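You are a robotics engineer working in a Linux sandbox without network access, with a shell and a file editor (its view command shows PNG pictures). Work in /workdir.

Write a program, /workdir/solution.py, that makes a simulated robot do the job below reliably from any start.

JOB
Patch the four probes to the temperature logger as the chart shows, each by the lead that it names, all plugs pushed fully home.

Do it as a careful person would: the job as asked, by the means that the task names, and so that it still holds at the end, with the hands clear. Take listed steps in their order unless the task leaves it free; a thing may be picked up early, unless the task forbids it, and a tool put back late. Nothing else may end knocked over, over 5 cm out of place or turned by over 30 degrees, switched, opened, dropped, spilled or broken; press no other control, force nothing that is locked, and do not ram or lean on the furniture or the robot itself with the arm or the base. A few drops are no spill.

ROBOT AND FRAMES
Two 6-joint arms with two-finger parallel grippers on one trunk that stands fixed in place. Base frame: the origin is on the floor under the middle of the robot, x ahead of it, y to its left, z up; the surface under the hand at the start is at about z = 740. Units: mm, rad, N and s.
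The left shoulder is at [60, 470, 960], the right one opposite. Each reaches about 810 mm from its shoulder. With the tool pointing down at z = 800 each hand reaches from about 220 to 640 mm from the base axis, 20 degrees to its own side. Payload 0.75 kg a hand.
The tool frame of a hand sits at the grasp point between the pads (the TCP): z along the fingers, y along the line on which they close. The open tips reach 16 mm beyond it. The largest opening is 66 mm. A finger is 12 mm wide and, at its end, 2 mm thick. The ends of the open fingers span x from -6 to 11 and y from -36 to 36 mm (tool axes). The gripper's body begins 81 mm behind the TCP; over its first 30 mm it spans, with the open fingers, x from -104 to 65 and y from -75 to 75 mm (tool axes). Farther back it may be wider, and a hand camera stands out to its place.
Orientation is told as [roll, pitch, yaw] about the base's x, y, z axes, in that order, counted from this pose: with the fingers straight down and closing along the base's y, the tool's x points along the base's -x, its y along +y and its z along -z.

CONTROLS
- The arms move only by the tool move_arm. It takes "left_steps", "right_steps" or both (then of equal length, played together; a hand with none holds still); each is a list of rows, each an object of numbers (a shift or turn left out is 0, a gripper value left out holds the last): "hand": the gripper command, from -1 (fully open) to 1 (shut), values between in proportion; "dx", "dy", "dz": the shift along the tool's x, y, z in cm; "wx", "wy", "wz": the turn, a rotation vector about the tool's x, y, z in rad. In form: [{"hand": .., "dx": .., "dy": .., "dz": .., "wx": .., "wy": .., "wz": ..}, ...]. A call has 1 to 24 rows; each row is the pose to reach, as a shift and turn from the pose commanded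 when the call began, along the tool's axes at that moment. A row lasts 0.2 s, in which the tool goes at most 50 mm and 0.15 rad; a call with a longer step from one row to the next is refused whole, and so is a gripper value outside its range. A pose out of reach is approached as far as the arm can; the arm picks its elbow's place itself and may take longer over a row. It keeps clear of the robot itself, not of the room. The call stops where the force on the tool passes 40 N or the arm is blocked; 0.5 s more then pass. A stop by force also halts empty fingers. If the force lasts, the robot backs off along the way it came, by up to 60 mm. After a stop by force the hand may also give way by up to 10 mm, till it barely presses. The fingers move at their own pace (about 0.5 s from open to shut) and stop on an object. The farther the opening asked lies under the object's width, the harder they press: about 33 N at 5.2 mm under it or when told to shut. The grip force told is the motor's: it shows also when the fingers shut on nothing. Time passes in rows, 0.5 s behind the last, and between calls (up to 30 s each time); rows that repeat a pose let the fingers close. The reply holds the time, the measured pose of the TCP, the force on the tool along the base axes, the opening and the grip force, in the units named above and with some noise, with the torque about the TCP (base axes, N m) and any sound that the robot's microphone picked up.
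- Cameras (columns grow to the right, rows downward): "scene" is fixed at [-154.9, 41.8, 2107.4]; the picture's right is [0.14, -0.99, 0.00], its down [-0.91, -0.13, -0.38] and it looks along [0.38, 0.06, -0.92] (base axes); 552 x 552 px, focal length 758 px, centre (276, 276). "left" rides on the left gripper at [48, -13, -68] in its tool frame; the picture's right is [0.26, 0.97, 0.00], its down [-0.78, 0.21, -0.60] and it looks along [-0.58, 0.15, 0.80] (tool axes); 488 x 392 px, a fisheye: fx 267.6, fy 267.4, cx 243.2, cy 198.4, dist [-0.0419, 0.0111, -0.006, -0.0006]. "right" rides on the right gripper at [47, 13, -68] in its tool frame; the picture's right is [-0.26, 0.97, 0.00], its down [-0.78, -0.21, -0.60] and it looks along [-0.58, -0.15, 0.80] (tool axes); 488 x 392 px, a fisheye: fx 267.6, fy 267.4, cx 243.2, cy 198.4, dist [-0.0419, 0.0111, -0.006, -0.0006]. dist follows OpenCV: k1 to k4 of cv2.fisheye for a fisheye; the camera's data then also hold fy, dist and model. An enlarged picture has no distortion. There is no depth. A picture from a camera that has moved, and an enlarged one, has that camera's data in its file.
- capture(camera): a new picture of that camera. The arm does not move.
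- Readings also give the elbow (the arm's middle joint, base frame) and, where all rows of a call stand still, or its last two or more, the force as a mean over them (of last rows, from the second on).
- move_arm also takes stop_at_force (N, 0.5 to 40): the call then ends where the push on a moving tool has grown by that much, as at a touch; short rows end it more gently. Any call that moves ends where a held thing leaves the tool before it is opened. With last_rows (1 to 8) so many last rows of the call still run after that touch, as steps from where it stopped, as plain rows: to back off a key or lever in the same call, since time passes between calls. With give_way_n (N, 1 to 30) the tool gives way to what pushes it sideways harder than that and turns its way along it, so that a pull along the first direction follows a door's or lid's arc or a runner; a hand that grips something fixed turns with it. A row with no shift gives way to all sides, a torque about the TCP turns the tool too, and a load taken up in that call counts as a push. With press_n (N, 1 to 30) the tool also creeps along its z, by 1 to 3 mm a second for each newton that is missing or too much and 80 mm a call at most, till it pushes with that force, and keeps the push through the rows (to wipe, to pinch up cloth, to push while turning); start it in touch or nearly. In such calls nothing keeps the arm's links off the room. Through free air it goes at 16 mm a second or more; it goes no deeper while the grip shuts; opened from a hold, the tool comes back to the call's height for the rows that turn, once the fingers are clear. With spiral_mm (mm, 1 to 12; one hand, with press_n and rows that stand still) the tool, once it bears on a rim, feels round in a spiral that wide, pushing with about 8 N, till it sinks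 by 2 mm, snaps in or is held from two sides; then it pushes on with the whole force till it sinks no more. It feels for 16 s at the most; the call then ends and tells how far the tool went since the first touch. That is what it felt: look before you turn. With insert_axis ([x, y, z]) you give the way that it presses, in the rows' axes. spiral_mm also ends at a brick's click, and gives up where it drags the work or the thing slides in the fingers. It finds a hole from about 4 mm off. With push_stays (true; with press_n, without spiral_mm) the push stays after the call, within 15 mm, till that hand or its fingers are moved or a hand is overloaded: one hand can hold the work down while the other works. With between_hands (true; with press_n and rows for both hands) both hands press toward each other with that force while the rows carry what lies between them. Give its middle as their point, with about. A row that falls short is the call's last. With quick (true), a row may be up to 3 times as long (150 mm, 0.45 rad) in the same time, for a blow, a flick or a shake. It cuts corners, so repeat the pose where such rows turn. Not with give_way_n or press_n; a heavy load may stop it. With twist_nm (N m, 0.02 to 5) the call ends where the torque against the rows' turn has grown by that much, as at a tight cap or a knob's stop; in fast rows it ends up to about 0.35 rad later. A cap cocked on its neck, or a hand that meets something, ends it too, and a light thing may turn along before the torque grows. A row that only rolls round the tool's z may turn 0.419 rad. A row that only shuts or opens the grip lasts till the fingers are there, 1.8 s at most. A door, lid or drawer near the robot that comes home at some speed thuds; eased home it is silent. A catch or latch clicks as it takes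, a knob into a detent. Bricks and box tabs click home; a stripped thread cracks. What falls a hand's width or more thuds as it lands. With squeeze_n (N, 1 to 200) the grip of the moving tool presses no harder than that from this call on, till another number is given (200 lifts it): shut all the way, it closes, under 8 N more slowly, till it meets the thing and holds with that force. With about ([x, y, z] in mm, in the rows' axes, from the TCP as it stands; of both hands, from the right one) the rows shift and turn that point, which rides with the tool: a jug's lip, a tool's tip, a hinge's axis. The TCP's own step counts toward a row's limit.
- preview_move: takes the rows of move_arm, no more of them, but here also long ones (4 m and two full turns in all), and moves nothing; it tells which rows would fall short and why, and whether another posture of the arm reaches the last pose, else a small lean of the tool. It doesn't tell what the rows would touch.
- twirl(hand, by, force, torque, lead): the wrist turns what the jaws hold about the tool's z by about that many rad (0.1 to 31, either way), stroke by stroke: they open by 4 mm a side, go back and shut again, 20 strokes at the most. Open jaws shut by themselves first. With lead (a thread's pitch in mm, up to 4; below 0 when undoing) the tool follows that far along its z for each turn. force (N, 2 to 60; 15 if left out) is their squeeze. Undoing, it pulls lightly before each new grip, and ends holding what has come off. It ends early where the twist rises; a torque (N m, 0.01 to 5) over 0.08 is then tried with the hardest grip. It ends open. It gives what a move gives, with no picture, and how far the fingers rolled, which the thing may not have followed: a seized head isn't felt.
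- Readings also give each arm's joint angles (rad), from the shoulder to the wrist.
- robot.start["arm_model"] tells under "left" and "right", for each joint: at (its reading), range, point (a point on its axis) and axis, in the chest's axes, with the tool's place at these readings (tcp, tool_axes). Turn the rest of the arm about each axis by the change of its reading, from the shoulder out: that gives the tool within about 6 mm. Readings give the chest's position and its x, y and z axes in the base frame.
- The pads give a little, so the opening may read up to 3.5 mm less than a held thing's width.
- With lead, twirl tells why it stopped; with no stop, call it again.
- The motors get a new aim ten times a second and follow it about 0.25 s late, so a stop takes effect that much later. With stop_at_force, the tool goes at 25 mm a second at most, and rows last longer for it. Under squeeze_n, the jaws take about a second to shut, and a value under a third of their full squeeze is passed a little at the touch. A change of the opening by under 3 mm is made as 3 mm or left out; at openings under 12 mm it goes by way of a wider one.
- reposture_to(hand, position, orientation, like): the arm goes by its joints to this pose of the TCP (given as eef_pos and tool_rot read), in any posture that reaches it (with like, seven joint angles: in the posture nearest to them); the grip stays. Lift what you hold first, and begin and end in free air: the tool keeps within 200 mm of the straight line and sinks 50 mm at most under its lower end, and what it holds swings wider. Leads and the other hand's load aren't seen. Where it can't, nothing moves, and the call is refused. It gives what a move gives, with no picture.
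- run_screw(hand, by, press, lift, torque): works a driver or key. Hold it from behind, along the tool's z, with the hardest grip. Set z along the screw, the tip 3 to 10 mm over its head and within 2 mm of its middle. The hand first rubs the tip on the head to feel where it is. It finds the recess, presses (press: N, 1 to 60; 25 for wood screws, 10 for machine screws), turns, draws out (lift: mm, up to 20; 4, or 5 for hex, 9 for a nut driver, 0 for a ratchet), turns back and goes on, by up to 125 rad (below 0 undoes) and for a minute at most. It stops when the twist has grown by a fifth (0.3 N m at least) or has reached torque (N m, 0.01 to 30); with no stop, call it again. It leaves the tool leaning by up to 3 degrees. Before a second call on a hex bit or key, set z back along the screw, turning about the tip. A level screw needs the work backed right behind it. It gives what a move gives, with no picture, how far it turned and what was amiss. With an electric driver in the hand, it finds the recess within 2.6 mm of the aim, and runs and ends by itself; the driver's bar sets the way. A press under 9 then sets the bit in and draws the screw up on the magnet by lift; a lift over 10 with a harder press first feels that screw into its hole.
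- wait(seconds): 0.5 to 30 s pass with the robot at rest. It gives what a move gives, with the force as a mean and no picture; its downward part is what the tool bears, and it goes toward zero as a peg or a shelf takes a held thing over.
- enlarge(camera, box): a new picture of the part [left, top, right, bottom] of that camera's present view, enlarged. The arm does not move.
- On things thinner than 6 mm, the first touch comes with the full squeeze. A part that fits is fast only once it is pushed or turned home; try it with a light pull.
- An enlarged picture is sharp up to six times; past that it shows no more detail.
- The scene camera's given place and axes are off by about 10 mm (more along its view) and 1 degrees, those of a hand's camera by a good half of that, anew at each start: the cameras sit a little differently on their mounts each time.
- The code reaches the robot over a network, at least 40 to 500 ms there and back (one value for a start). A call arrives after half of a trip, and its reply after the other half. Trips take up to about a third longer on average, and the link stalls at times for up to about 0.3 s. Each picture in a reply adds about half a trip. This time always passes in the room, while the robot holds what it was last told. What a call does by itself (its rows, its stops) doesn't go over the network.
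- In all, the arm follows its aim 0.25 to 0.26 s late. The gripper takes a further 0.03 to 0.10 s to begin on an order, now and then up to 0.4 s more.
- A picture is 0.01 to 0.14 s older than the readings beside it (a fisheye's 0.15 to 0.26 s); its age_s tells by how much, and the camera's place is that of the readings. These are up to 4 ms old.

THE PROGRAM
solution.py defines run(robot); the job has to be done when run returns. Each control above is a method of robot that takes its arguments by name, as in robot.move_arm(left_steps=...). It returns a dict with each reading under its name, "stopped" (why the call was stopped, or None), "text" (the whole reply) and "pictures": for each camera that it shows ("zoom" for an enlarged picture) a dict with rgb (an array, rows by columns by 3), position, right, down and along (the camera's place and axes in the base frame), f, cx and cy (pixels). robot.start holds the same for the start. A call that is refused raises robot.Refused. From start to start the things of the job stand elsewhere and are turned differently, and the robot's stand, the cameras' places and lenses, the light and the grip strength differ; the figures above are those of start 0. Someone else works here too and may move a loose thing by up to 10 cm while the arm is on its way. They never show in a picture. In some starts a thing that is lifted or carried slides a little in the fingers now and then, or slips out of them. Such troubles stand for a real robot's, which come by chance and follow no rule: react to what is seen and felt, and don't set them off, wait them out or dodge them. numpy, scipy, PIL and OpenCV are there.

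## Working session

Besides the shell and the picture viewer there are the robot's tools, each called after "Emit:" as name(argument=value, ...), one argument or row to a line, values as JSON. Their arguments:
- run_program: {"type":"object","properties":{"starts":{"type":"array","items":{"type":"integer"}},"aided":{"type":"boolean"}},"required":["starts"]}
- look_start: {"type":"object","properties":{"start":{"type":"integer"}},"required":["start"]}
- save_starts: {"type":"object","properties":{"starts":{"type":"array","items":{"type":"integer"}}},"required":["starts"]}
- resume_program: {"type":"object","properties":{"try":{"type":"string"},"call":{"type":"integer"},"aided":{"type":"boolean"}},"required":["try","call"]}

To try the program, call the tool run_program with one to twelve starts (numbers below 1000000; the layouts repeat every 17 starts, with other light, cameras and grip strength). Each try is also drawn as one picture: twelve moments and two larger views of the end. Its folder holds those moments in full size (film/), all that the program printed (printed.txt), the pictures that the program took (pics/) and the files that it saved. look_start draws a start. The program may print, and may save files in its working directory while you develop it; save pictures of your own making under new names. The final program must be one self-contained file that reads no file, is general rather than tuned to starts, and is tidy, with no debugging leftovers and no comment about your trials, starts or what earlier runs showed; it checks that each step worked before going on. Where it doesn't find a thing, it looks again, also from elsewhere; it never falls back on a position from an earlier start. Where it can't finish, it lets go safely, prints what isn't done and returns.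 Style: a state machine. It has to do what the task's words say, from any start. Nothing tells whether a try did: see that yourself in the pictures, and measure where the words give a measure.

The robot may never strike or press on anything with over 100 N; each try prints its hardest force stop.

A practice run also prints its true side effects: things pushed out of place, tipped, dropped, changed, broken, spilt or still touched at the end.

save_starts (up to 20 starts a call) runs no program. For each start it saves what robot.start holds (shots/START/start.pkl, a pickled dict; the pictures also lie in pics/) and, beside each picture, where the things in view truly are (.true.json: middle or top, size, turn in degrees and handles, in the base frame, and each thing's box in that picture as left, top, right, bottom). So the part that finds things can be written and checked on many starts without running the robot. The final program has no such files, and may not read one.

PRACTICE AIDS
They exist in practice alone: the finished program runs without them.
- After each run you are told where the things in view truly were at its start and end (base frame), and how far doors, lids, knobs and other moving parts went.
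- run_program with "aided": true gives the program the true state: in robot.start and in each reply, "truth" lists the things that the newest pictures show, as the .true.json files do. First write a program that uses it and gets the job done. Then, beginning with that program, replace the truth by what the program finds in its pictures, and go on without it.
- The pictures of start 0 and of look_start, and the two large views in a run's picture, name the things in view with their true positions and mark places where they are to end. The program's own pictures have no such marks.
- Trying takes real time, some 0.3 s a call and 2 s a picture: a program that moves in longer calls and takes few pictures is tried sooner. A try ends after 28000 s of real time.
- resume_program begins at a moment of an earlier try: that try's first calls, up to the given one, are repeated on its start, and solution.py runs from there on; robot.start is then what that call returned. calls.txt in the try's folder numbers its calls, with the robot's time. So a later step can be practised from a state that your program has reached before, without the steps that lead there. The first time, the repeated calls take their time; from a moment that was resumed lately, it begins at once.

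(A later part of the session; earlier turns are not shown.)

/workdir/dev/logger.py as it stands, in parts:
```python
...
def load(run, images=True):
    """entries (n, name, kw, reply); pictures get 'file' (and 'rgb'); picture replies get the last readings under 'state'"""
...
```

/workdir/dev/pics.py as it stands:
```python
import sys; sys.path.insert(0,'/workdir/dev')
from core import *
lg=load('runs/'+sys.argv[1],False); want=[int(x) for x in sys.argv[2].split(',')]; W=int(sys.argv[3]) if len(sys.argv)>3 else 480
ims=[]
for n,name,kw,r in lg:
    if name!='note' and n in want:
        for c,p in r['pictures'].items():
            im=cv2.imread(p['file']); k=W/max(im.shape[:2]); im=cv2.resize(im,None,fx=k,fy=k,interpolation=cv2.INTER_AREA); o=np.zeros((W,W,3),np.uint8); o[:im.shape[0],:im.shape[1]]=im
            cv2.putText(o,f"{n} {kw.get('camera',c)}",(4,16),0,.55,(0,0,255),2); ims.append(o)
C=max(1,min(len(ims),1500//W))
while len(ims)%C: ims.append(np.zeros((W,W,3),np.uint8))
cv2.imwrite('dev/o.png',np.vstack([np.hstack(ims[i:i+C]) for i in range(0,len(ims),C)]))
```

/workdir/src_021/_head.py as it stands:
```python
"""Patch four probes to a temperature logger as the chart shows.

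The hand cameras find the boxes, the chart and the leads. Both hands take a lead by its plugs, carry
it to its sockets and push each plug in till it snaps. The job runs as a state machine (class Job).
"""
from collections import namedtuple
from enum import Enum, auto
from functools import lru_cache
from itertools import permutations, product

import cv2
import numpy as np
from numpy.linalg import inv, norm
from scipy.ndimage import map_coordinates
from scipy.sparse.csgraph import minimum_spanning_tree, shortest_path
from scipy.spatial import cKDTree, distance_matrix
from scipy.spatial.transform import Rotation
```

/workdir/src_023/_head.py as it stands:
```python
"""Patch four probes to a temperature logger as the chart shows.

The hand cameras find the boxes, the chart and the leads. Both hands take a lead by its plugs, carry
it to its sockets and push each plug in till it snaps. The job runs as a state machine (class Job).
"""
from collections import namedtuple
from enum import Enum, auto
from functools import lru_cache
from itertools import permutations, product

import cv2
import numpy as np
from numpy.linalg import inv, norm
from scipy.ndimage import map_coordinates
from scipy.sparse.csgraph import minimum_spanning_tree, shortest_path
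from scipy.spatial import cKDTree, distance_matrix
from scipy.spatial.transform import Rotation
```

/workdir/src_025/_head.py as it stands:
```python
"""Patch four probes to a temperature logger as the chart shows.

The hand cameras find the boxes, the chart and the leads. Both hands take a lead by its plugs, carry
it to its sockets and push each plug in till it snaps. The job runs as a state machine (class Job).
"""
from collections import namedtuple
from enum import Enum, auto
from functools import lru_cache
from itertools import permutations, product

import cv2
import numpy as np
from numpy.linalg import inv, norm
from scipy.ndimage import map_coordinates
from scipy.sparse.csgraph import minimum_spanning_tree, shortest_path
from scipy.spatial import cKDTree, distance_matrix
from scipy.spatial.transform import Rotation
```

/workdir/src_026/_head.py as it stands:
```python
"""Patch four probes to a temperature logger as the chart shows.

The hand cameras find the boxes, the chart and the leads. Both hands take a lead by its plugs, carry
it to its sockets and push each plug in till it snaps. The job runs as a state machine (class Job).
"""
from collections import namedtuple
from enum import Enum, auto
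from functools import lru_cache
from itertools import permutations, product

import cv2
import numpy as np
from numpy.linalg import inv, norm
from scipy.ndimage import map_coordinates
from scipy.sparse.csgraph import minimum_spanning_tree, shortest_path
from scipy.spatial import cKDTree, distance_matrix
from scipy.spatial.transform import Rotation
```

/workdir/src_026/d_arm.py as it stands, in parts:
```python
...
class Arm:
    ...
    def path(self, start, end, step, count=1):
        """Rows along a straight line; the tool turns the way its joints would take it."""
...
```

View /workdir/runs/027_start1025/film.png

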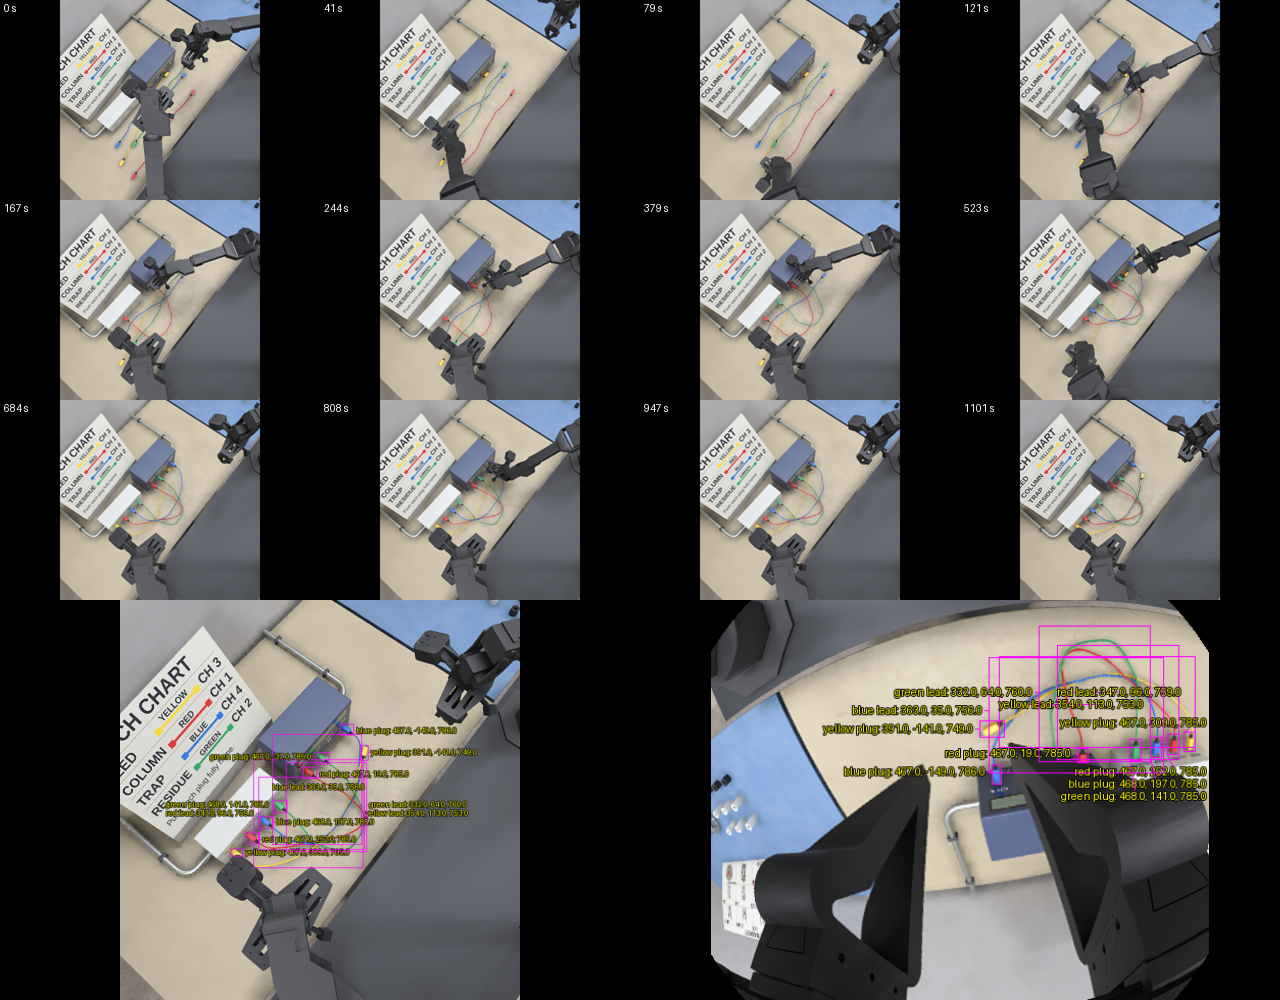

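View /workdir/dev/o.png

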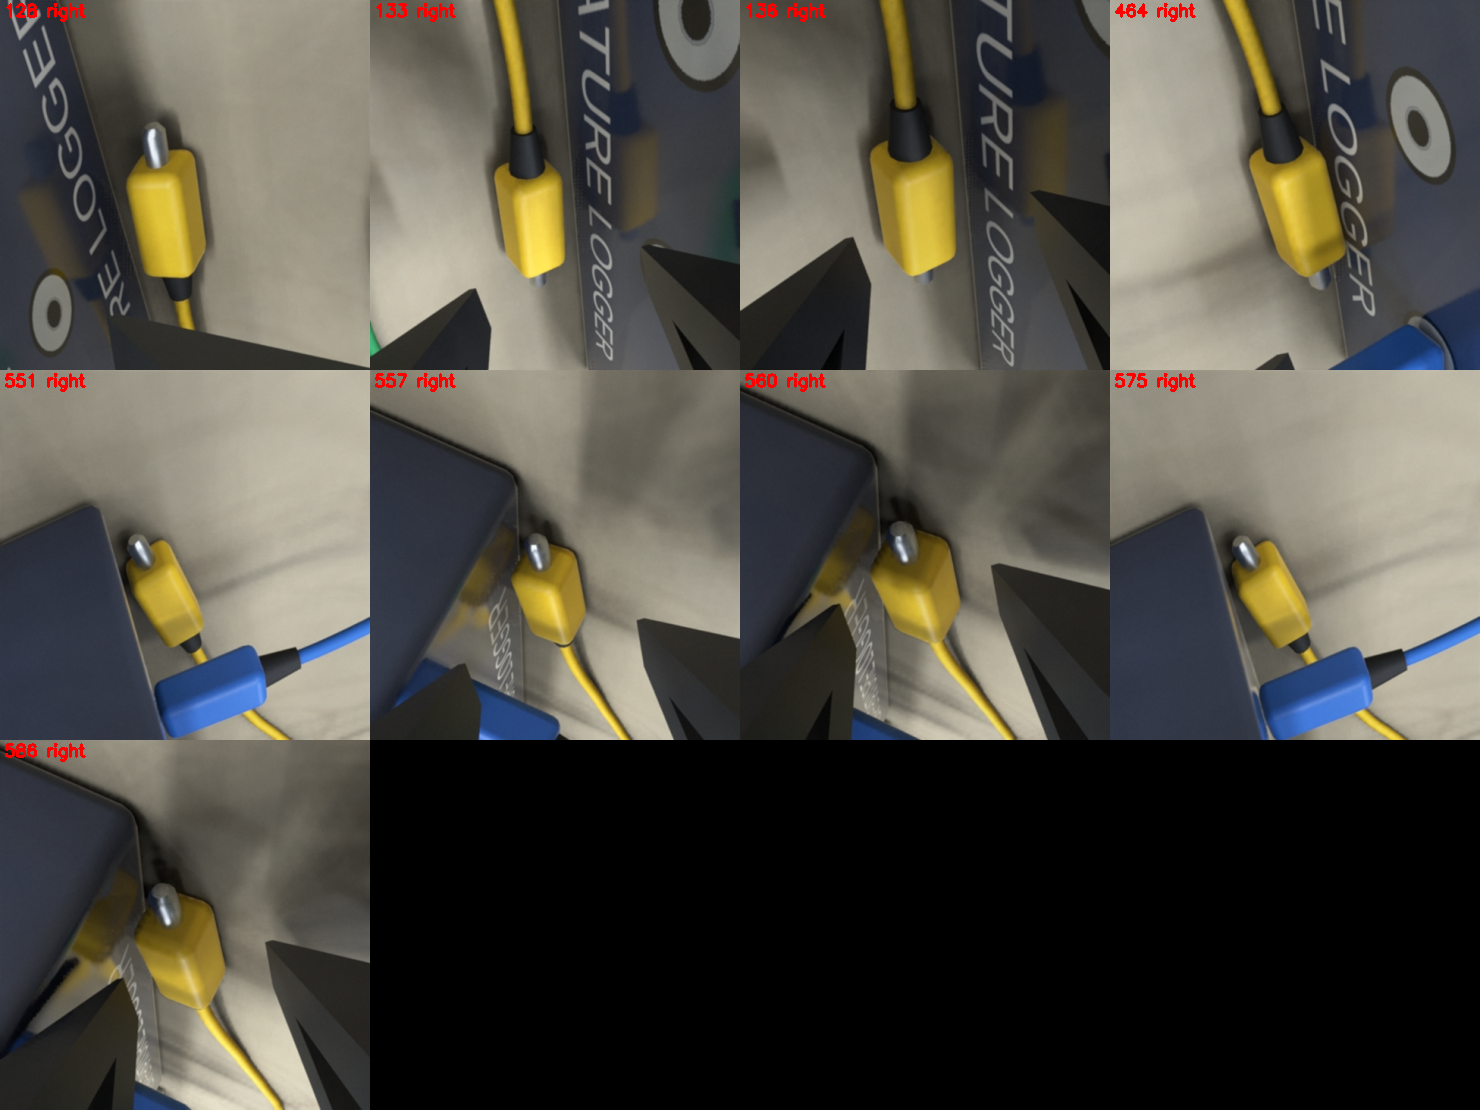

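```bash
cd /workdir && cat src/c_models.py; ls runs/027_start1025/film
```

```text
# --------------------------------------------------------------------------- the things and their outlines

TABLE_Z = 740.0
TABLE_DEPTH = 300.0                     # from its near edge to the faces of the boxes
TIP_Z = 16.0                            # the fingertips, in the tool frame
FULL_GAP = 66.0
PLUG_HALF = np.array([15.0, 7.0, 7.0])  # a plug's body; its x points along the pin
PLUG_ROUND = 2.5
PIN_LENGTH = 10.0
BOOT_LENGTH = 10.0                      # the black sleeve where the cord leaves the body
BOOT_RADII = (3.05, 4.8)
CORD_RADIUS = 2.0
LEAD_LENGTH = 555.0                     # with the bodies of both plugs
PITCH = 56.0                            # from socket to socket
SOCKET_Z = 42.0
RING_RADII = (3.25, 9.15, 10.6)          # the hole, the bright ring and the dark rim round it

# A lead's look against the grey-balanced table: its hue, how vivid it is at the least (blue has to
# outdo the logger), and the mix of red, green and blue that shows its edges.
Look = namedtuple("Look", "hue vivid mix")
COLOURS = {"red": Look(0, 1.0, X - Y), "yellow": Look(87, 1.0, Y - Z),
           "green": Look(158, 1.0, Y - X), "blue": Look(245, 1.5, Z - X)}


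def finger_outline(gap):
    """The edges of both fingertips as the hand's camera sees them, in the tool frame."""
    parts = []
    for side in (1, -1):
        flip = np.array([1, side, 1])
        near, far = np.array([5.44, gap / 2, TIP_Z]), np.array([-4.35, gap / 2, TIP_Z])
        outer, inner = np.array([0.204, 0.435, -1]), np.array([-0.352, 0.096, -1])
        corner = near + 1.93 * Y
        parts += [edge((corner + 2 * outer) * flip, (corner + 16 * outer) * flip, 14, X + Z),
                  edge((near - 1.5 * X) * flip, (far + 1.5 * X) * flip, 10, (Z - Y) * flip),
                  edge((far + 2 * inner) * flip, (far + 24 * inner) * flip, 14, (-X - Y) * flip)]
    return np.concatenate(parts)


def behind_fingers(points, eye, gap, margin):
    """Which points (tool frame) the fingers hide from the eye."""
    depths = np.arange(0.0, 72.0, 1.5)
    share = (TIP_Z - depths - eye[2]) / np.maximum(points[:, 2:] - eye[2], 1e-3)
    x, y = (eye[k] + share * (points[:, k:k + 1] - eye[k]) for k in (0, 1))
    y = np.abs(y) - gap / 2
    inside = ((share < 1) & (x > -4.35 - 0.352 * depths - margin) & (x < 5.44 + 0.21 * depths + margin)
              & (y > 0.096 * depths - margin) & (y < 2 + 0.44 * depths + margin))
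    return inside.any(1)


@lru_cache(maxsize=None)
def gripper_hull(gap):
    """Points on the outside of the fingers, their rail, the cameras and the wrist, in the tool frame."""
    depths = np.arange(0.0, 97.0, 8.0)
    width = gap / 2 + np.minimum(2 + 0.42 * depths, 26)
    lines = np.linspace(np.maximum(-4.4 - 0.352 * depths, -26), np.minimum(5.5 + 0.21 * depths, 22), 3)
    fingers = [np.stack([x, side * width, TIP_Z - depths], 1) for x in lines for side in (1, -1)]
    return np.concatenate(fingers + [grid([-25, 32], np.arange(-75, 76, 15), [-81, -95, -108]),
                                     grid([-104, -80, -55], [-24, 0, 24], [-92, -128]),
                                     grid([45, 65], [-25, 0, 25], [-58, -85]),
                                     grid([-32, 32], [-36, 36], [-130, -165, -200])])


def behind_block(points, eye, low, high):
    """Which points an upright block, given by two corners, hides from the eye."""
    sight = points - eye
    sight = np.where(np.abs(sight) < 1e-6, 1e-6, sight)
    first, second = (low - eye) / sight, (high - eye) / sight
    enter, leave = np.minimum(first, second).max(1), np.maximum(first, second).min(1)
    return (enter < leave) & (enter < 1) & (leave > 0)


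def behind_plug(points, eye, margin):
    """Which points (plug frame) a plug's body hides from the eye."""
    return behind_block(points, eye, -PLUG_HALF - margin, PLUG_HALF + margin)


def behind_rod(points, eye, xs, radii):
    """Which points (plug frame) a round part on the plug's axis hides from the eye."""
    share = np.linspace(0.6, 0.995, 80)[:, None]
    spots = eye + share * (points - eye)[:, None]
    radius = np.interp(spots[..., 0], xs, radii, left=0, right=0)
    return np.any(norm(spots[..., 1:], axis=-1) < radius, 1)


def plug_outline(eye, colour):
    """The silhouette of a plug's rounded body and of its boot, from an eye in the plug's frame."""
    mix = COLOURS[colour].mix
    core, body = PLUG_HALF - PLUG_ROUND, []
    for k, axis in enumerate(np.eye(3)):
        others = [i for i in range(3) if i != k]
        for signs in grid((1, -1), (1, -1)):
            middle = np.zeros(3)
            middle[others] = signs * core[others]
            sight = (eye - middle) * (1 - axis)
            lean = min(PLUG_ROUND / norm(sight), 1.0)
            for way in (1, -1):
                normal = lean * unit(sight) + way * np.sqrt(1 - lean ** 2) * np.cross(axis, unit(sight))
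                if np.all(normal[others] * signs >= 0):
                    touch = middle + PLUG_ROUND * normal
                    body.append(edge(touch - core[k] * axis, touch + core[k] * axis, int(3 * core[k]), -normal, mix))
    body = np.concatenate(body)
    base, end = -PLUG_HALF[0], -PLUG_HALF[0] - BOOT_LENGTH
    body = body[~behind_rod(body[:, 0], eye, (end, base), np.add(BOOT_RADII, 0.7))]

    sight = unit(eye * (1 - X))
    boot = []
    for way in (1, -1):
        lean = BOOT_RADII[1] / norm(eye[1:])
        slope = (BOOT_RADII[1] - BOOT_RADII[0]) / BOOT_LENGTH
        lean = np.clip(lean + slope * (eye[0] - base) / norm(eye[1:]), -1, 1)
        normal = lean * sight + way * np.sqrt(1 - lean ** 2) * np.cross(X, sight)
        boot.append(edge(end * X + BOOT_RADII[0] * normal, base * X + BOOT_RADII[1] * normal, 14, normal)[1:-4])
    boot = np.concatenate(boot)
    parts = [body, boot[~behind_plug(boot[:, 0], eye, 0.3)]]
    if eye[0] < base - 10:
        collar = ring(base * X, BOOT_RADII[1], 1, 48, mix)
        rim = ring(end * X, BOOT_RADII[0], 1, 48)
        clear = np.abs(rim[:, 0] @ np.cross(X, sight)) > CORD_RADIUS
        parts += [collar[collar[:, 2] @ sight > 0.3], rim[clear & (rim[:, 2] @ sight < 0)]]
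    return np.concatenate(parts)


def socket_place(index):
    """A socket in its box's frame: x into the face, y to the left, z up, from the middle of the row."""
    return (1.5 - index) * PITCH * Y


def loop_between(first, second):
    """Points along a lead, seen from above, when its plugs are in the sockets at two places."""
    angles = np.linspace(0, np.pi, 60)
    across, out = np.sign(np.cos(angles)) * np.abs(np.cos(angles)) ** 0.8, np.abs(np.sin(angles)) ** 0.8
    loops = [(first + second + np.outer(across, first - second)) / 2 - np.outer(out, depth * X)
             for depth in range(40, 280, 5)]
    return min(loops, key=lambda loop: abs(norm(np.diff(loop, axis=0), axis=1).sum() - LEAD_LENGTH))


def socket_outline(index, pale_face):
    centre = socket_place(index)
    rings = [ring(centre, RING_RADII[0], 1, 16), ring(centre, RING_RADII[1], -1, 40)]
    return np.concatenate(rings + [ring(centre, RING_RADII[2], 1, 40)] * pale_face)


class Block:
    """An upright block, given by two corners in the frame of its pose."""

    def __init__(self, pose, low, high):
        self.pose, self.low, self.high = pose, np.array(low), np.array(high)

    def hides(self, points, eye, margin=0.0):
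        """Which points the block hides, with its face put forward by a margin."""
        to_block = inv(self.pose)
        return behind_block(apply(to_block, points), apply(to_block, eye), self.low - margin * X, self.high)

    def distances(self, points):
        """How far points are from the block; below 0 inside it."""
        local = apply(inv(self.pose), points)
        outside = np.maximum(self.low - local, local - self.high)
        return norm(np.maximum(outside, 0), axis=-1) + np.minimum(outside.max(-1), 0)


class Box(Block):
    """The pale probe box or the dark logger; its pose is that of the middle of its row of sockets."""

    def __init__(self, pose, pale):
        depth, height = (80, 95) if pale else (120, 130)
        super().__init__(pose, (0, -122, -SOCKET_Z - 30), (depth, 122, height - SOCKET_Z))
        self.pale = pale

    def socket(self, index):
        return self.pose @ frame(socket_place(index))

    def plug_in(self, index):
        """The space that a seated plug and the start of its cord take up."""
        return Block(self.socket(index), (-46, -8, -9), (0, 8, 8))
00_0s.png
01_41s.png
02_79s.png
03_121s.png
04_167s.png
05_244s.png
06_379s.png
07_523s.png
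08_684s.png
09_808s.png
10_947s.png
11_1101s.png
```

```bash
cd /workdir && sed -n 1,20p runs/027_start1025/debug.txt | cut -c1-200; python3 - <<'E'
import json,glob
for k in range(17):
    try: fs=glob.glob(f'/workdir/shots/{k}/pics/*scene*.true.json')
    except: continue
    if not fs: print(k,'none'); continue
    d=json.load(open(fs[0]))
    if k==5: print(json.dumps(d)[:2500])
E
```

```text
[0] CALIBRATE None
[2] fingers left 1.0 [ 38.5 -18.  -74.2]
[3] fingers right 0.99 [ 51.2  10.  -77.9]
[3] FIND_BOXES None
[6] box left True [495.8 220.9 796.7] 4.0
[10] box right False [496.7 -51.4 800.2] 3.64
[14] box left False [496.3 -69.4 797.7] 4.0
[18] box right True [497.6 238.4 808.3] 3.8
[19] READ_CHART None
[23] MEASURE_SOCKETS None
[25] socket the yellow plug for socket 1 of the probe box left 0.0 [-13.7  -6.2 -10.8] [ 1.8 -2.  -2.7] 1.0 96
[27] socket the red plug for socket 2 of the probe box left 0.0 [-11.6  -6.   -8.5] [ 1.6 -2.3 -3.1] 0.99 192
[29] socket the blue plug for socket 3 of the probe box left 0.0 [-8.4 -6.1 -6.6] [ 1.5 -2.6 -2.9] 0.99 192
[31] socket the green plug for socket 4 of the probe box left 0.0 [-6.  -5.9 -4.8] [ 1.4 -2.8 -2.8] 0.99 192
[34] socket the red plug for socket 1 of the logger right 0.2 [-13.4  -1.5  -8.9] [ 0.2 -2.   0.8] 0.93 92
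[36] socket the green plug for socket 2 of the logger right 0.0 [-12.7  -1.   -8.3] [ 0.2 -2.1  1. ] 0.96 109
[38] socket the yellow plug for socket 3 of the logger right 0.0 [-13.8  -0.2  -8.7] [ 0.2 -1.8  1.5] 0.93 104
[40] socket the blue plug for socket 4 of the logger right 0.0 [-14.1   0.3  -9.4] [-0.2 -2.2  0.7] 0.9 62
[41] SURVEY None
[46] seen [('y', 1, array([363., 446., 762.])), ('y', -1, array([500., -96., 765.])), ('r', 1, array([274., 455., 762.])), ('r', -1, array([315., -96., 765.])), ('b', 1, array([440., 396., 762.])), ('
{"time_s": 0.0, "things": [{"name": "yellow lead", "centre": [411.0, 170.0, 743.0], "corners": [[346.0, 409.0, 747.0], [469.0, -69.0, 747.0], [469.0, -69.0, 747.0], [346.0, 409.0, 747.0]], "top_z": 747.0, "box": [158, 234, 319, 435]}, {"name": "yellow plug", "centre": [342.0, 432.0, 747.0], "size": [14.0, 14.0, 50.0], "yaw": -44.0, "tilt": 90, "foot_top_z": [740.0, 754.0], "box": [138, 433, 160, 457]}, {"name": "yellow plug", "centre": [468.0, -92.0, 747.0], "size": [14.0, 14.0, 50.0], "yaw": -30.0, "tilt": 90, "foot_top_z": [740.0, 754.0], "box": [318, 221, 338, 235]}, {"name": "red lead", "centre": [268.0, 173.0, 743.0], "corners": [[253.0, 419.0, 747.0], [284.0, -74.0, 747.0], [284.0, -74.0, 747.0], [253.0, 419.0, 747.0]], "top_z": 747.0, "box": [183, 301, 382, 482]}, {"name": "red plug", "centre": [252.0, 442.0, 747.0], "size": [14.0, 14.0, 50.0], "yaw": -156.0, "tilt": 90, "foot_top_z": [740.0, 754.0], "box": [161, 480, 185, 502]}, {"name": "red plug", "centre": [285.0, -97.0, 747.0], "size": [14.0, 14.0, 50.0], "yaw": -130.0, "tilt": 90, "foot_top_z": [740.0, 754.0], "box": [381, 285, 400, 303]}, {"name": "blue lead", "centre": [410.0, 115.0, 744.0], "corners": [[389.0, -128.0, 747.0], [389.0, -128.0, 747.0], [419.0, 358.0, 747.0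], [419.0, 358.0, 747.0]], "top_z": 747.0, "box": [159, 246, 367, 385]}, {"name": "blue plug", "centre": [418.0, 380.0, 747.0], "size": [14.0, 14.0, 50.0], "yaw": -110.0, "tilt": 90, "foot_top_z": [740.0, 754.0], "box": [138, 383, 160, 403]}, {"name": "blue plug", "centre": [388.0, -151.0, 747.0], "size": [14.0, 14.0, 50.0], "yaw": 174.0, "tilt": 90, "foot_top_z": [740.0, 754.0], "box": [366, 232, 386, 248]}, {"name": "green lead", "centre": [386.0, 55.0, 744.0], "corners": [[355.0, 299.0, 747.0], [416.0, -189.0, 747.0], [416.0, -189.0, 747.0], [355.0, 299.0, 747.0]], "top_z": 747.0, "box": [205, 223, 376, 392]}, {"name": "green plug", "centre": [353.0, 322.0, 747.0], "size": [14.0, 14.0, 50.0], "yaw": 14.0, "tilt": 90, "foot_top_z": [740.0, 754.0], "box": [184, 391, 206, 411]}, {"name": "green plug", "centre": [418.0, -211.0, 747.0], "size": [14.0, 14.0, 50.0], "yaw": -106.0, "tilt": 90, "foot_top_z": [740.0, 754.0]}, {"name": "patch chart", "centre": [720.0, 179.0, 903.0], "size": [420.0, 180.0, 325.0], "yaw": -85.0, "tilt": 0, "foot_top_z": [740.0, 1065.0], "box": [0, 25, 252, 314]}]}
```

```bash
cd /workdir && cat src/e_vision.py
```

```text
# --------------------------------------------------------------------------- finding things in pictures

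def in_sight(view, points, margin=1.0):
    """Which points lie in a hand camera's picture and are not hidden by its fingers."""
    to_tool = inv(view.tool)
    hidden = behind_fingers(apply(to_tool, points), apply(to_tool, view.eye), view.gap, margin)
    return view.holds(view.project(points)) & ~hidden


def pixel_scale(view, point):
    """Pixels to a millimetre at a point."""
    return view.focal[0] / max((point - view.eye) @ view.pose[:3, 2], 1.0)


def table_tint(view, boxes):
    """Gains for red, green and blue that turn the table in a picture middle grey; None if it hardly shows."""
    height, width = view.rgb.shape[:2]
    pixels = grid(np.arange(6, width, 12), np.arange(6, height, 12))
    rays = view.rays(pixels)
    points = view.eye + rays * (TABLE_Z - view.eye[2]) / np.minimum(rays[:, 2:], -1e-3)
    bare = in_sight(view, points, 3) & (points[:, 0] > 230) & (points[:, 0] < 600) & (np.abs(points[:, 1] - 30) < 550)
    for box in boxes:
        bare &= ~box.hides(points, view.eye)
    if bare.sum() < 80:
        return None
    colours = sample(view.rgb, pixels[bare]) + 1
    return 150 / np.median(colours[colours.sum(1) >= np.percentile(colours.sum(1), 40)], 0)


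def fit_fingers(view):
    """Where the fingers truly are, as seen by a camera that sits a little off on its mount."""
    image, outline = 100 * np.log(smooth(view.rgb, 0.7) + 30), finger_outline(view.gap)
    steps = np.arange(-13.5, 13.6, 1.5)
    _, start = best_shift(view, image, outline, view.tool, grid(steps, steps, steps) @ view.tool[:3, :3].T, 5)
    return fit_outline(view, image, lambda pose: outline, view.tool, view.pose, [0.007] * 3 + [6] * 3,
                       (12, 8, 5, 3, 2, 1.5), start)


def find_socket_row(view, pale):
    """A first guess at a box's pose: four rings in a row, at the sockets' height."""
    cell = 1.5
    xs, ys = np.arange(340, 680, cell), np.arange(-450, 600, cell)
    centres = grid(xs, ys, [TABLE_Z + SOCKET_Z])
    shown = view.holds(view.project(centres), 8)
    pixels = view.project(centres[shown])
    left, up = (view.project(centres[shown] + axis) - pixels for axis in (Y, Z))
    image = np.log(smooth(view.rgb.mean(-1), 0.8) + 20)

    def circle(radius):
        spots = [pixels + radius * (np.cos(a) * left + np.sin(a) * up) for a in np.arange(8) * np.pi / 4]
        return np.array([map_coordinates(image, spot.T[::-1], order=1, mode="nearest") for spot in spots])

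    hole, bright, rim = circle(0.8).mean(0), circle(6.3), circle(9.9)
    likeness = np.zeros(len(centres), np.float32)
    likeness[shown] = np.maximum(np.sort(bright, 0)[1] - hole, 0) * np.maximum(np.median(bright - rim, 0), 0)
    likeness[shown] *= (np.median(circle(14), 0) > np.log(20 + 66)) == pale
    likeness = cv2.dilate(likeness.reshape(len(xs), len(ys)), np.ones((3, 3))) ** 0.25
    best = -1.0, None
    for yaw, scale in grid(np.radians(np.arange(-30, 30.1, 1.5)), np.arange(0.92, 1.09, 0.02)):
        steps = [np.rint(scale * apply(turn(yaw * Z), socket_place(k))[:2] / cell).astype(int) for k in range(4)]
        total = sum(np.roll(likeness, -step, (0, 1)) for step in steps)
        if total.max() > best[0]:
            middle = view.eye + (centres[total.argmax()] - view.eye) / scale
            best = total.max(), frame(middle) @ turn(yaw * Z)
    return best[1]


def fit_sockets(view, guess, pale, spread, reach, indices=range(4)):
    """Refine a box's pose by its rings."""
    outline = np.concatenate([socket_outline(index, pale) for index in indices])
    image = 100 * np.log(smooth(view.rgb, 0.8) + 30)
    pivot = guess @ frame(np.mean([socket_place(index) for index in indices], 0))
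    reaches = np.r_[np.geomspace(max(reach * pixel_scale(view, pivot[:3, 3]), 2), 1.5, 5), 1.5]
    return fit_outline(view, image, lambda pose: outline[in_sight(view, apply(pose, outline[:, 0]))],
                       guess, pivot, spread, reaches)


def fit_ring_past_plug(view, box, pale, index, plug, span):
    """Shift a box, by up to span (mm) across the line of sight, by what shows of one ring past a plug."""
    outline, image = socket_outline(index, pale), 100 * np.log(smooth(view.rgb, 0.8) + 30)
    centre, eye = apply(box, socket_place(index)), apply(inv(plug), view.eye)

    def outline_at(pose):
        points = apply(pose, outline[:, 0])
        local = apply(inv(plug), points)
        covered = behind_plug(local, eye, 0.4) | behind_rod(local, eye, (15, 25.4), (2.9, 2.9))
        return outline[in_sight(view, points, 0.5) & ~covered]

    sight, scale, start = unit(centre - view.eye), pixel_scale(view, centre), None
    across = unit(np.cross(Z, sight))
    axes = np.stack([across, np.cross(sight, across), sight], 1)
    if len(outline_at(box)) >= 8:
        steps = np.arange(-span, span + 0.1, 0.5)
        start = best_shift(view, image, outline_at(box), box, grid(steps, steps, [0]) @ axes.T, 0.5 * scale)[1]
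    return fit_outline(view, image, outline_at, box, frame(centre, axes), [1e-3] * 3 + [span, span, 0.3],
                       (4, 3, 2, 2), start)


def shown_outline(view, colour, pose):
    outline = plug_outline(apply(inv(pose), view.eye), colour)
    return outline[in_sight(view, apply(pose, outline[:, 0]), -0.5)]


def fit_plug(view, colour, guess, spread, reach, rough=None):
    """Refine a plug's pose; reach (mm) is how far its edges may lie from where they are expected.

    rough holds poses and shifts in the base frame, the best of which is taken to begin with.
    """
    image, scale, start = 16 * np.sqrt(smooth(view.rgb, 0.9) + 8), pixel_scale(view, guess[:3, 3]), None
    if rough:
        tries = [(shown_outline(view, colour, pose)[::2], pose) for pose in rough[0]]
        tries = [best_shift(view, image, outline, pose, rough[1], scale) for outline, pose in tries if len(outline)]
        start = max(tries, key=lambda tried: tried[0], default=(0, None))[1]
    reaches = np.r_[np.geomspace(max(reach * scale, 3), 2, 6), 2]
    return fit_outline(view, image, lambda pose: shown_outline(view, colour, pose),
                       guess, guess, spread, reaches, start)


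def fit_lying_plug(view, colour, guess, span, depth):
    """A plug that is within span (mm) of a guess in the picture and within depth along the line of sight."""
    sight = unit(guess[:3, 3] - view.eye)
    across = unit(np.cross(sight, guess[:3, 0]))
    steps = np.arange(-span, span + 0.1, 1.25)
    shifts = grid(steps, steps, [-depth, 0, depth]) @ np.array([across, np.cross(sight, across), sight])
    poses = [guess @ turn(yaw * Z) for yaw in (-0.16, -0.08, 0, 0.08, 0.16)]
    return fit_plug(view, colour, guess, [0.06, 0.06, 0.3] + [10] * 3, 2, (poses, shifts))


def fit_held_plug(view, colour, held, loose):
    """A plug between the pads; if loose, it may have slid or turned there since it was last seen."""
    guess = view.tool @ held
    if not loose:
        return fit_plug(view, colour, guess, [0.03, 0.08, 0.02, 2, 0.6, 2], 1.5)
    shifts = grid(np.arange(-11, 11.1, 1.1), [0], np.arange(-6.6, 6.7, 1.1)) @ guess[:3, :3].T
    poses = [guess @ turn(pitch * Y) for pitch in np.arange(-0.48, 0.49, 0.08)]
    return fit_plug(view, colour, guess, [0.1, 0.3, 0.04, 6, 1, 6], 1.5, (poses, shifts))


def fit_seated_plug(view, colour, home):
    """A plug at its socket, and how far it stands out of its place there.

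    Its distance from the camera is less sure than its bearing, so that is judged by the line of sight to its front.
    """
    poses = [home @ turn(roll * X) for roll in (0, -0.4, 0.4, 0.8)]
    shifts = np.outer(np.arange(-9, 1.1, 0.75), home[:3, 0])
    fit = fit_plug(view, colour, home, [0.5, 0.03, 0.05, 5, 1, 3], 2, (poses, shifts))
    front = PLUG_HALF[0] * X
    sight = apply(fit.pose, front) - view.eye
    meeting = np.linalg.lstsq(np.stack([home[:3, 0], sight], 1), apply(home, front) - view.eye, rcond=None)[0]
    return fit, meeting[0]


def colour_shares(view, points):
    """For each lead's colour, the share of the points in sight that show it."""
    points = points[in_sight(view, points)]
    if len(points) < 15:
        return dict.fromkeys(COLOURS, 0.0)
    return {name: mask.mean() for name, mask in colour_masks(sample(view.rgb, view.project(points))[None]).items()}


def crossing_cord(view, colour, pose):
    """The colour of another lead whose cord runs over a plug's body, if there is one."""
    shares = colour_shares(view, apply(pose, grid(range(-15, 16), range(-5, 6, 2), [PLUG_HALF[2]])))
    del shares[colour]
    return max(shares, key=shares.get) if sum(shares.values()) > 0.08 else None


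def made_out(view, colour, fit):
    """Whether a fit shows a plug; glare can take most of the colour off its top."""
    shares = colour_shares(view, apply(fit.pose, grid(range(-13, 14, 2), range(-4, 5, 2), [PLUG_HALF[2]])))
    share = shares.pop(colour) / max(1 - sum(shares.values()), 0.4)
    log("  found", fit.found.mean(), "share", share)
    return share > 0.1 and fit.found.mean() + 0.3 * share > 0.58


def disc(radius):
    return cv2.getStructuringElement(cv2.MORPH_ELLIPSE, (2 * radius + 1,) * 2)


def colour_masks(rgb):
    """For each lead's colour, where a white-balanced picture shows it."""
    rgb = smooth(rgb, 0.6)
    chroma = rgb[..., 0] - rgb[..., 1] + 1j * (rgb[..., 1] - rgb[..., 2])
    vivid = np.abs(chroma) / np.minimum(12 + 0.18 * rgb.max(-1), 30)
    return {name: (vivid > look.vivid) & (np.abs(np.angle(chroma * np.exp(-1j * np.radians(look.hue)))) < 0.45)
            for name, look in COLOURS.items()}


Sighting = namedtuple("Sighting", "pose score")


class TableMap:
    """Pictures laid flat on the table, a millimetre to a cell: rows run along x, columns along y."""

    def __init__(self, views, low, high, height, boxes, border=18):
        self.corner, self.eye = np.array([*low, height], float), views[0].eye
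        xs, ys = np.arange(low[0], high[0]), np.arange(low[1], high[1])
        points = grid(xs, ys, [height])
        rgb = np.full((len(points), 3), 150, np.float32)
        covered = np.zeros(len(points), np.uint8)
        for view in views:
            pixels = view.project(points)
            seen = view.holds(pixels)
            covered |= seen
            for box in boxes:
                seen &= ~box.hides(points, view.eye, -12)
            blur = 0.3 * pixel_scale(view, points[len(points) // 2 + len(ys) // 2])
            rgb[seen] = sample(smooth(view.rgb, blur), pixels[seen])
        self.rgb = rgb.reshape(len(xs), len(ys), 3)
        self.masks = colour_masks(self.rgb)
        self.inland = cv2.erode(covered.reshape(len(xs), len(ys)), disc(border), borderValue=0) > 0

    def points(self, mask):
        return self.corner + np.pad(np.argwhere(mask), ((0, 0), (0, 1)))

    def clutter(self, colour):
        """Points of all leads but one."""
        return self.points(np.any([mask for name, mask in self.masks.items() if name != colour], 0))

    def lumps(self, colour):
        """Points of the plugs of all leads but one, with their dark boots and pins."""
        bodies = np.max([cv2.morphologyEx(mask.astype(np.uint8), cv2.MORPH_OPEN, disc(4))
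                         for name, mask in self.masks.items() if name != colour], 0)
        dark = (self.rgb.max(-1) < 110) & ~self.masks[colour]
        return self.points(bodies | (cv2.dilate(bodies, disc(13)) & dark))

    def cord_spots(self, colour, start):
        """Poses along a lead's cord, where it runs straight and no other lead is near.

        They point along the cord toward its end at start, and the farthest from there comes first.
        """
        mask = self.masks[colour].astype(np.uint8)
        cord = self.points(mask > cv2.dilate(cv2.morphologyEx(mask, cv2.MORPH_OPEN, disc(5)), disc(4)))
        places, ways = [], []
        for near in (cord[norm(cord - point, axis=1) < 13] for point in cord[::12]):
            if len(near) > 40:
                spreads, axes = np.linalg.eigh(np.cov(near.T))
                if spreads[1] < 5 and spreads[2] > 35:
                    places.append(near.mean(0))
                    ways.append(axes[:, 2])
        if not places:
            return []
        places, clutter, spots = np.array(places), self.clutter(colour), []
        apart = distance_matrix(places, places) + 0.1
        lengths = shortest_path(minimum_spanning_tree(apart), directed=False,
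                                indices=np.argmin(norm(places - start, axis=1)))
        for k in np.argsort(-lengths):
            if np.all(norm(clutter - places[k], axis=1) > 19):
                way = ways[k] * np.sum((places - places[k]) @ ways[k] * (lengths[k] - lengths) * (apart[k] < 40))
                spots.append(frame(places[k]) @ turn(np.arctan2(way[1], way[0]) * Z))
        return spots

    def plugs(self, colour):
        """What looks like plugs of a colour, the best first."""
        mask = cv2.morphologyEx(self.masks[colour].astype(np.float32), cv2.MORPH_CLOSE, disc(5))
        dark = np.clip((90 - self.rgb.max(-1)) / 40, 0, 1)
        solid = cv2.blur(mask, (13, 13)) > 0.7
        count, labels = cv2.connectedComponents(cv2.dilate(solid.astype(np.uint8), np.ones((9, 9))))
        sightings = []
        for label in range(1, count):
            cells = np.argwhere(labels == label)
            if len(cells) > 2500 or not self.inland[tuple(cells.mean(0).astype(int))]:
                continue
            low = np.maximum(cells.min(0) - 48, 0)
            window = tuple(slice(a, b) for a, b in zip(low, cells.max(0) + 49))
            best = 0.0, None
            for yaw in np.arange(0, 2 * np.pi, np.pi / 24):
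                shape, boot = plug_stencils(yaw)
                scores = cv2.filter2D(mask[window], -1, shape) + cv2.filter2D(dark[window], -1, boot)
                scores *= labels[window] == label
                if scores.max() > best[0]:
                    cell = low + np.unravel_index(scores.argmax(), scores.shape)
                    best = scores.max(), frame(self.corner + [*cell, 0]) @ turn(yaw * Z)
            if best[0] > 0.6:
                sightings.append(Sighting(best[1], best[0]))
        return sorted(sightings, key=lambda sighting: -sighting.score)

    def lies_over(self, upper, lower):
        """Whether one colour's cord cuts another's in two, and so crosses over it."""
        def pieces(mask):
            _, _, stats, _ = cv2.connectedComponentsWithStats(mask.astype(np.uint8))
            return np.sum(stats[1:, cv2.CC_STAT_AREA] > 40)

        under = cv2.dilate(self.masks[lower].astype(np.uint8), np.ones((2, 2)))
        over = cv2.dilate(self.masks[upper].astype(np.uint8), np.ones((5, 5)))
        bridge = over & cv2.dilate(under, np.ones((31, 31)))
        _, labels = cv2.connectedComponents(under | bridge)
        return any(pieces(under & (labels == label)) > 1 for label in np.unique(labels[under > 0]))


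def plug_stencils(yaw):
    """Weights for a lead's colour and for black round a plug that points along yaw."""
    cells = np.arange(-46, 47)
    x, y = apply(turn(-yaw * Z), grid(cells, cells, [0]))[:, :2].T

    def patch(back, front, inner, outer):
        inside = (x >= back) & (x <= front) & (np.abs(y) >= inner) & (np.abs(y) <= outer)
        return (inside / inside.sum()).reshape(len(cells), -1).astype(np.float32)

    body = 0.25 * patch(-14.5, 14.5, 0, 2.5) + 0.75 * patch(-14.5, 14.5, 3.5, 6.5)
    bare = 0.6 * patch(-15, 15, 11, 15) + 0.3 * patch(18, 24, 0, 7) + 0.3 * patch(-24, -18, 0, 7)
    cord = 0.5 * (patch(-44, -27, 0, 7) - patch(27, 44, 0, 7))
    return body - bare + cord, 0.15 * (patch(-24, -17, 0, 3) - patch(17, 24, 0, 3))
```

```bash
cd /workdir && python3 - <<'E'
import sys; sys.path.insert(0,'dev')
from core import *
lg=load('runs/027_start1025',False)
for n,name,kw,r in lg:
    if name=='note': continue
    if 458<=n<=500:
        s=r.get('state',r)
        print(n,name,kw.get('camera',''),np.round(s.get('right_eef_pos',0)),np.round(np.degrees(s.get('right_tool_rot',0))),s.get('right_finger_gap'))
E
python3 dev/pics.py 027_start1025 461,463,483,485,504,506,548,550,624 480; tail -30 runs/027_start1025/debug.txt | cut -c1-200
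```

```text
458 enlarge left [ 242. -154. 1129.] [-1. -7.  0.] 66.1
459 enlarge left [ 242. -154. 1129.] [-1. -7.  0.] 66.1
460 enlarge right [ 242. -154. 1129.] [-1. -7.  0.] 66.1
461 enlarge right [ 242. -154. 1129.] [-1. -7.  0.] 66.1
462 move_arm  [432. -69. 859.] [ 37. -19. -88.] 33.9
463 enlarge right [432. -69. 859.] [ 37. -19. -88.] 33.9
464 enlarge right [432. -69. 859.] [ 37. -19. -88.] 33.9
465 move_arm  [446. -72. 794.] [ 39. -26. -89.] 33.9
466 enlarge right [446. -72. 794.] [ 39. -26. -89.] 33.9
467 move_arm  [446. -72. 794.] [ 39. -26. -89.] 12.0
468 move_arm  [456. -79. 772.] [ 38. -26. -89.] 12.0
469 enlarge right [456. -79. 772.] [ 38. -26. -89.] 12.0
470 enlarge right [456. -79. 772.] [ 38. -26. -89.] 12.0
471 move_arm  [462. -82. 764.] [ 39. -26. -89.] 12.0
472 move_arm  [462. -81. 764.] [ 39. -26. -89.] 9.0
473 move_arm  [462. -80. 764.] [ 39. -25. -89.] 9.0
474 move_arm  [462. -78. 763.] [ 39. -25. -88.] 2.5
475 move_arm  [454. -89. 762.] [ 39. -25. -89.] 2.5
476 move_arm  [457. -87. 768.] [ 39. -25. -89.] 26.6
477 move_arm  [426. -77. 783.] [ 38. -26. -89.] 27.4
478 move_arm  [ 241. -153. 1124.] [-1. -7.  1.] 27.4
479 move_arm  [ 241. -152. 1125.] [-1. -7.  1.] 66.1
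480 enlarge left [ 241. -152. 1125.] [-1. -7.  1.] 66.1
481 enlarge left [ 241. -152. 1125.] [-1. -7.  1.] 66.1
482 enlarge right [ 241. -152. 1125.] [-1. -7.  1.] 66.1
483 enlarge right [ 241. -152. 1125.] [-1. -7.  1.] 66.1
484 move_arm  [433. -64. 858.] [ 33. -27. -91.] 33.9
485 enlarge right [433. -64. 858.] [ 33. -27. -91.] 33.9
486 enlarge right [433. -64. 858.] [ 33. -27. -91.] 33.9
487 move_arm  [440. -98. 788.] [ 36. -19. -76.] 33.9
488 enlarge right [440. -98. 788.] [ 36. -19. -76.] 33.9
489 move_arm  [440. -98. 788.] [ 36. -19. -75.] 12.0
490 move_arm  [447. -95. 774.] [ 37. -19. -76.] 12.0
491 enlarge right [447. -95. 774.] [ 37. -19. -76.] 12.0
492 move_arm  [458. -95. 763.] [ 37. -19. -77.] 12.0
493 move_arm  [460. -95. 763.] [ 37. -18. -77.] 9.8
494 move_arm  [461. -95. 762.] [ 37. -19. -77.] 9.5
495 move_arm  [460. -96. 761.] [ 37. -19. -77.] 6.2
496 move_arm  [ 452. -100.  761.] [ 37. -19. -77.] 5.3
497 move_arm  [454. -98. 767.] [ 38. -19. -77.] 26.0
498 move_arm  [ 448. -106.  778.] [ 36. -20. -77.] 27.2
499 move_arm  [ 242. -154. 1123.] [-1. -7.  1.] 27.2
500 move_arm  [ 241. -155. 1127.] [-1. -7.  1.] 66.1
[656] gap 14.6
[658] held [-2.  -1.3 22.6] [-0.2 -2.5 16.7] -0.22 14.6
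[658]   found 0.54 share 1.0
[658] LIFT the yellow plug for socket 3 of the logger
[658] room 85
[659] BRING the yellow plug for socket 3 of the logger
[660] held [-1.  -0.8 22.9] [ 0.6 -3.1 18.5] -0.1 12.9
[660]   found 0.73 share 1.0
[660] LAY_DOWN the yellow plug for socket 3 of the logger
[662] laid [ 396.3 -152.5  752.8] [-5.5 -6.6  2.5]
[665] LIFT None
[665] room 85
[665] BRING None
[665] SURVEY None
[665] INSPECT None
[667]   found 0.85 share 1.0
[667] inspect the yellow plug for socket 1 of the probe box 9.9
[669]   found 0.9 share 1.0
[669] inspect the red plug for socket 2 of the probe box 9.67
[671]   found 0.88 share 1.0
[671] inspect the blue plug for socket 3 of the probe box 9.85
[673]   found 0.85 share 1.0
[673] inspect the green plug for socket 4 of the probe box 9.77
[676]   found 0.77 share 1.0
[676] inspect the red plug for socket 1 of the logger 9.58
[678]   found 0.63 share 1.0
[678] inspect the green plug for socket 2 of the logger 9.34
[680]   found 0.79 share 1.0
[680] inspect the blue plug for socket 4 of the logger 9.98
[681] FINISH None
```

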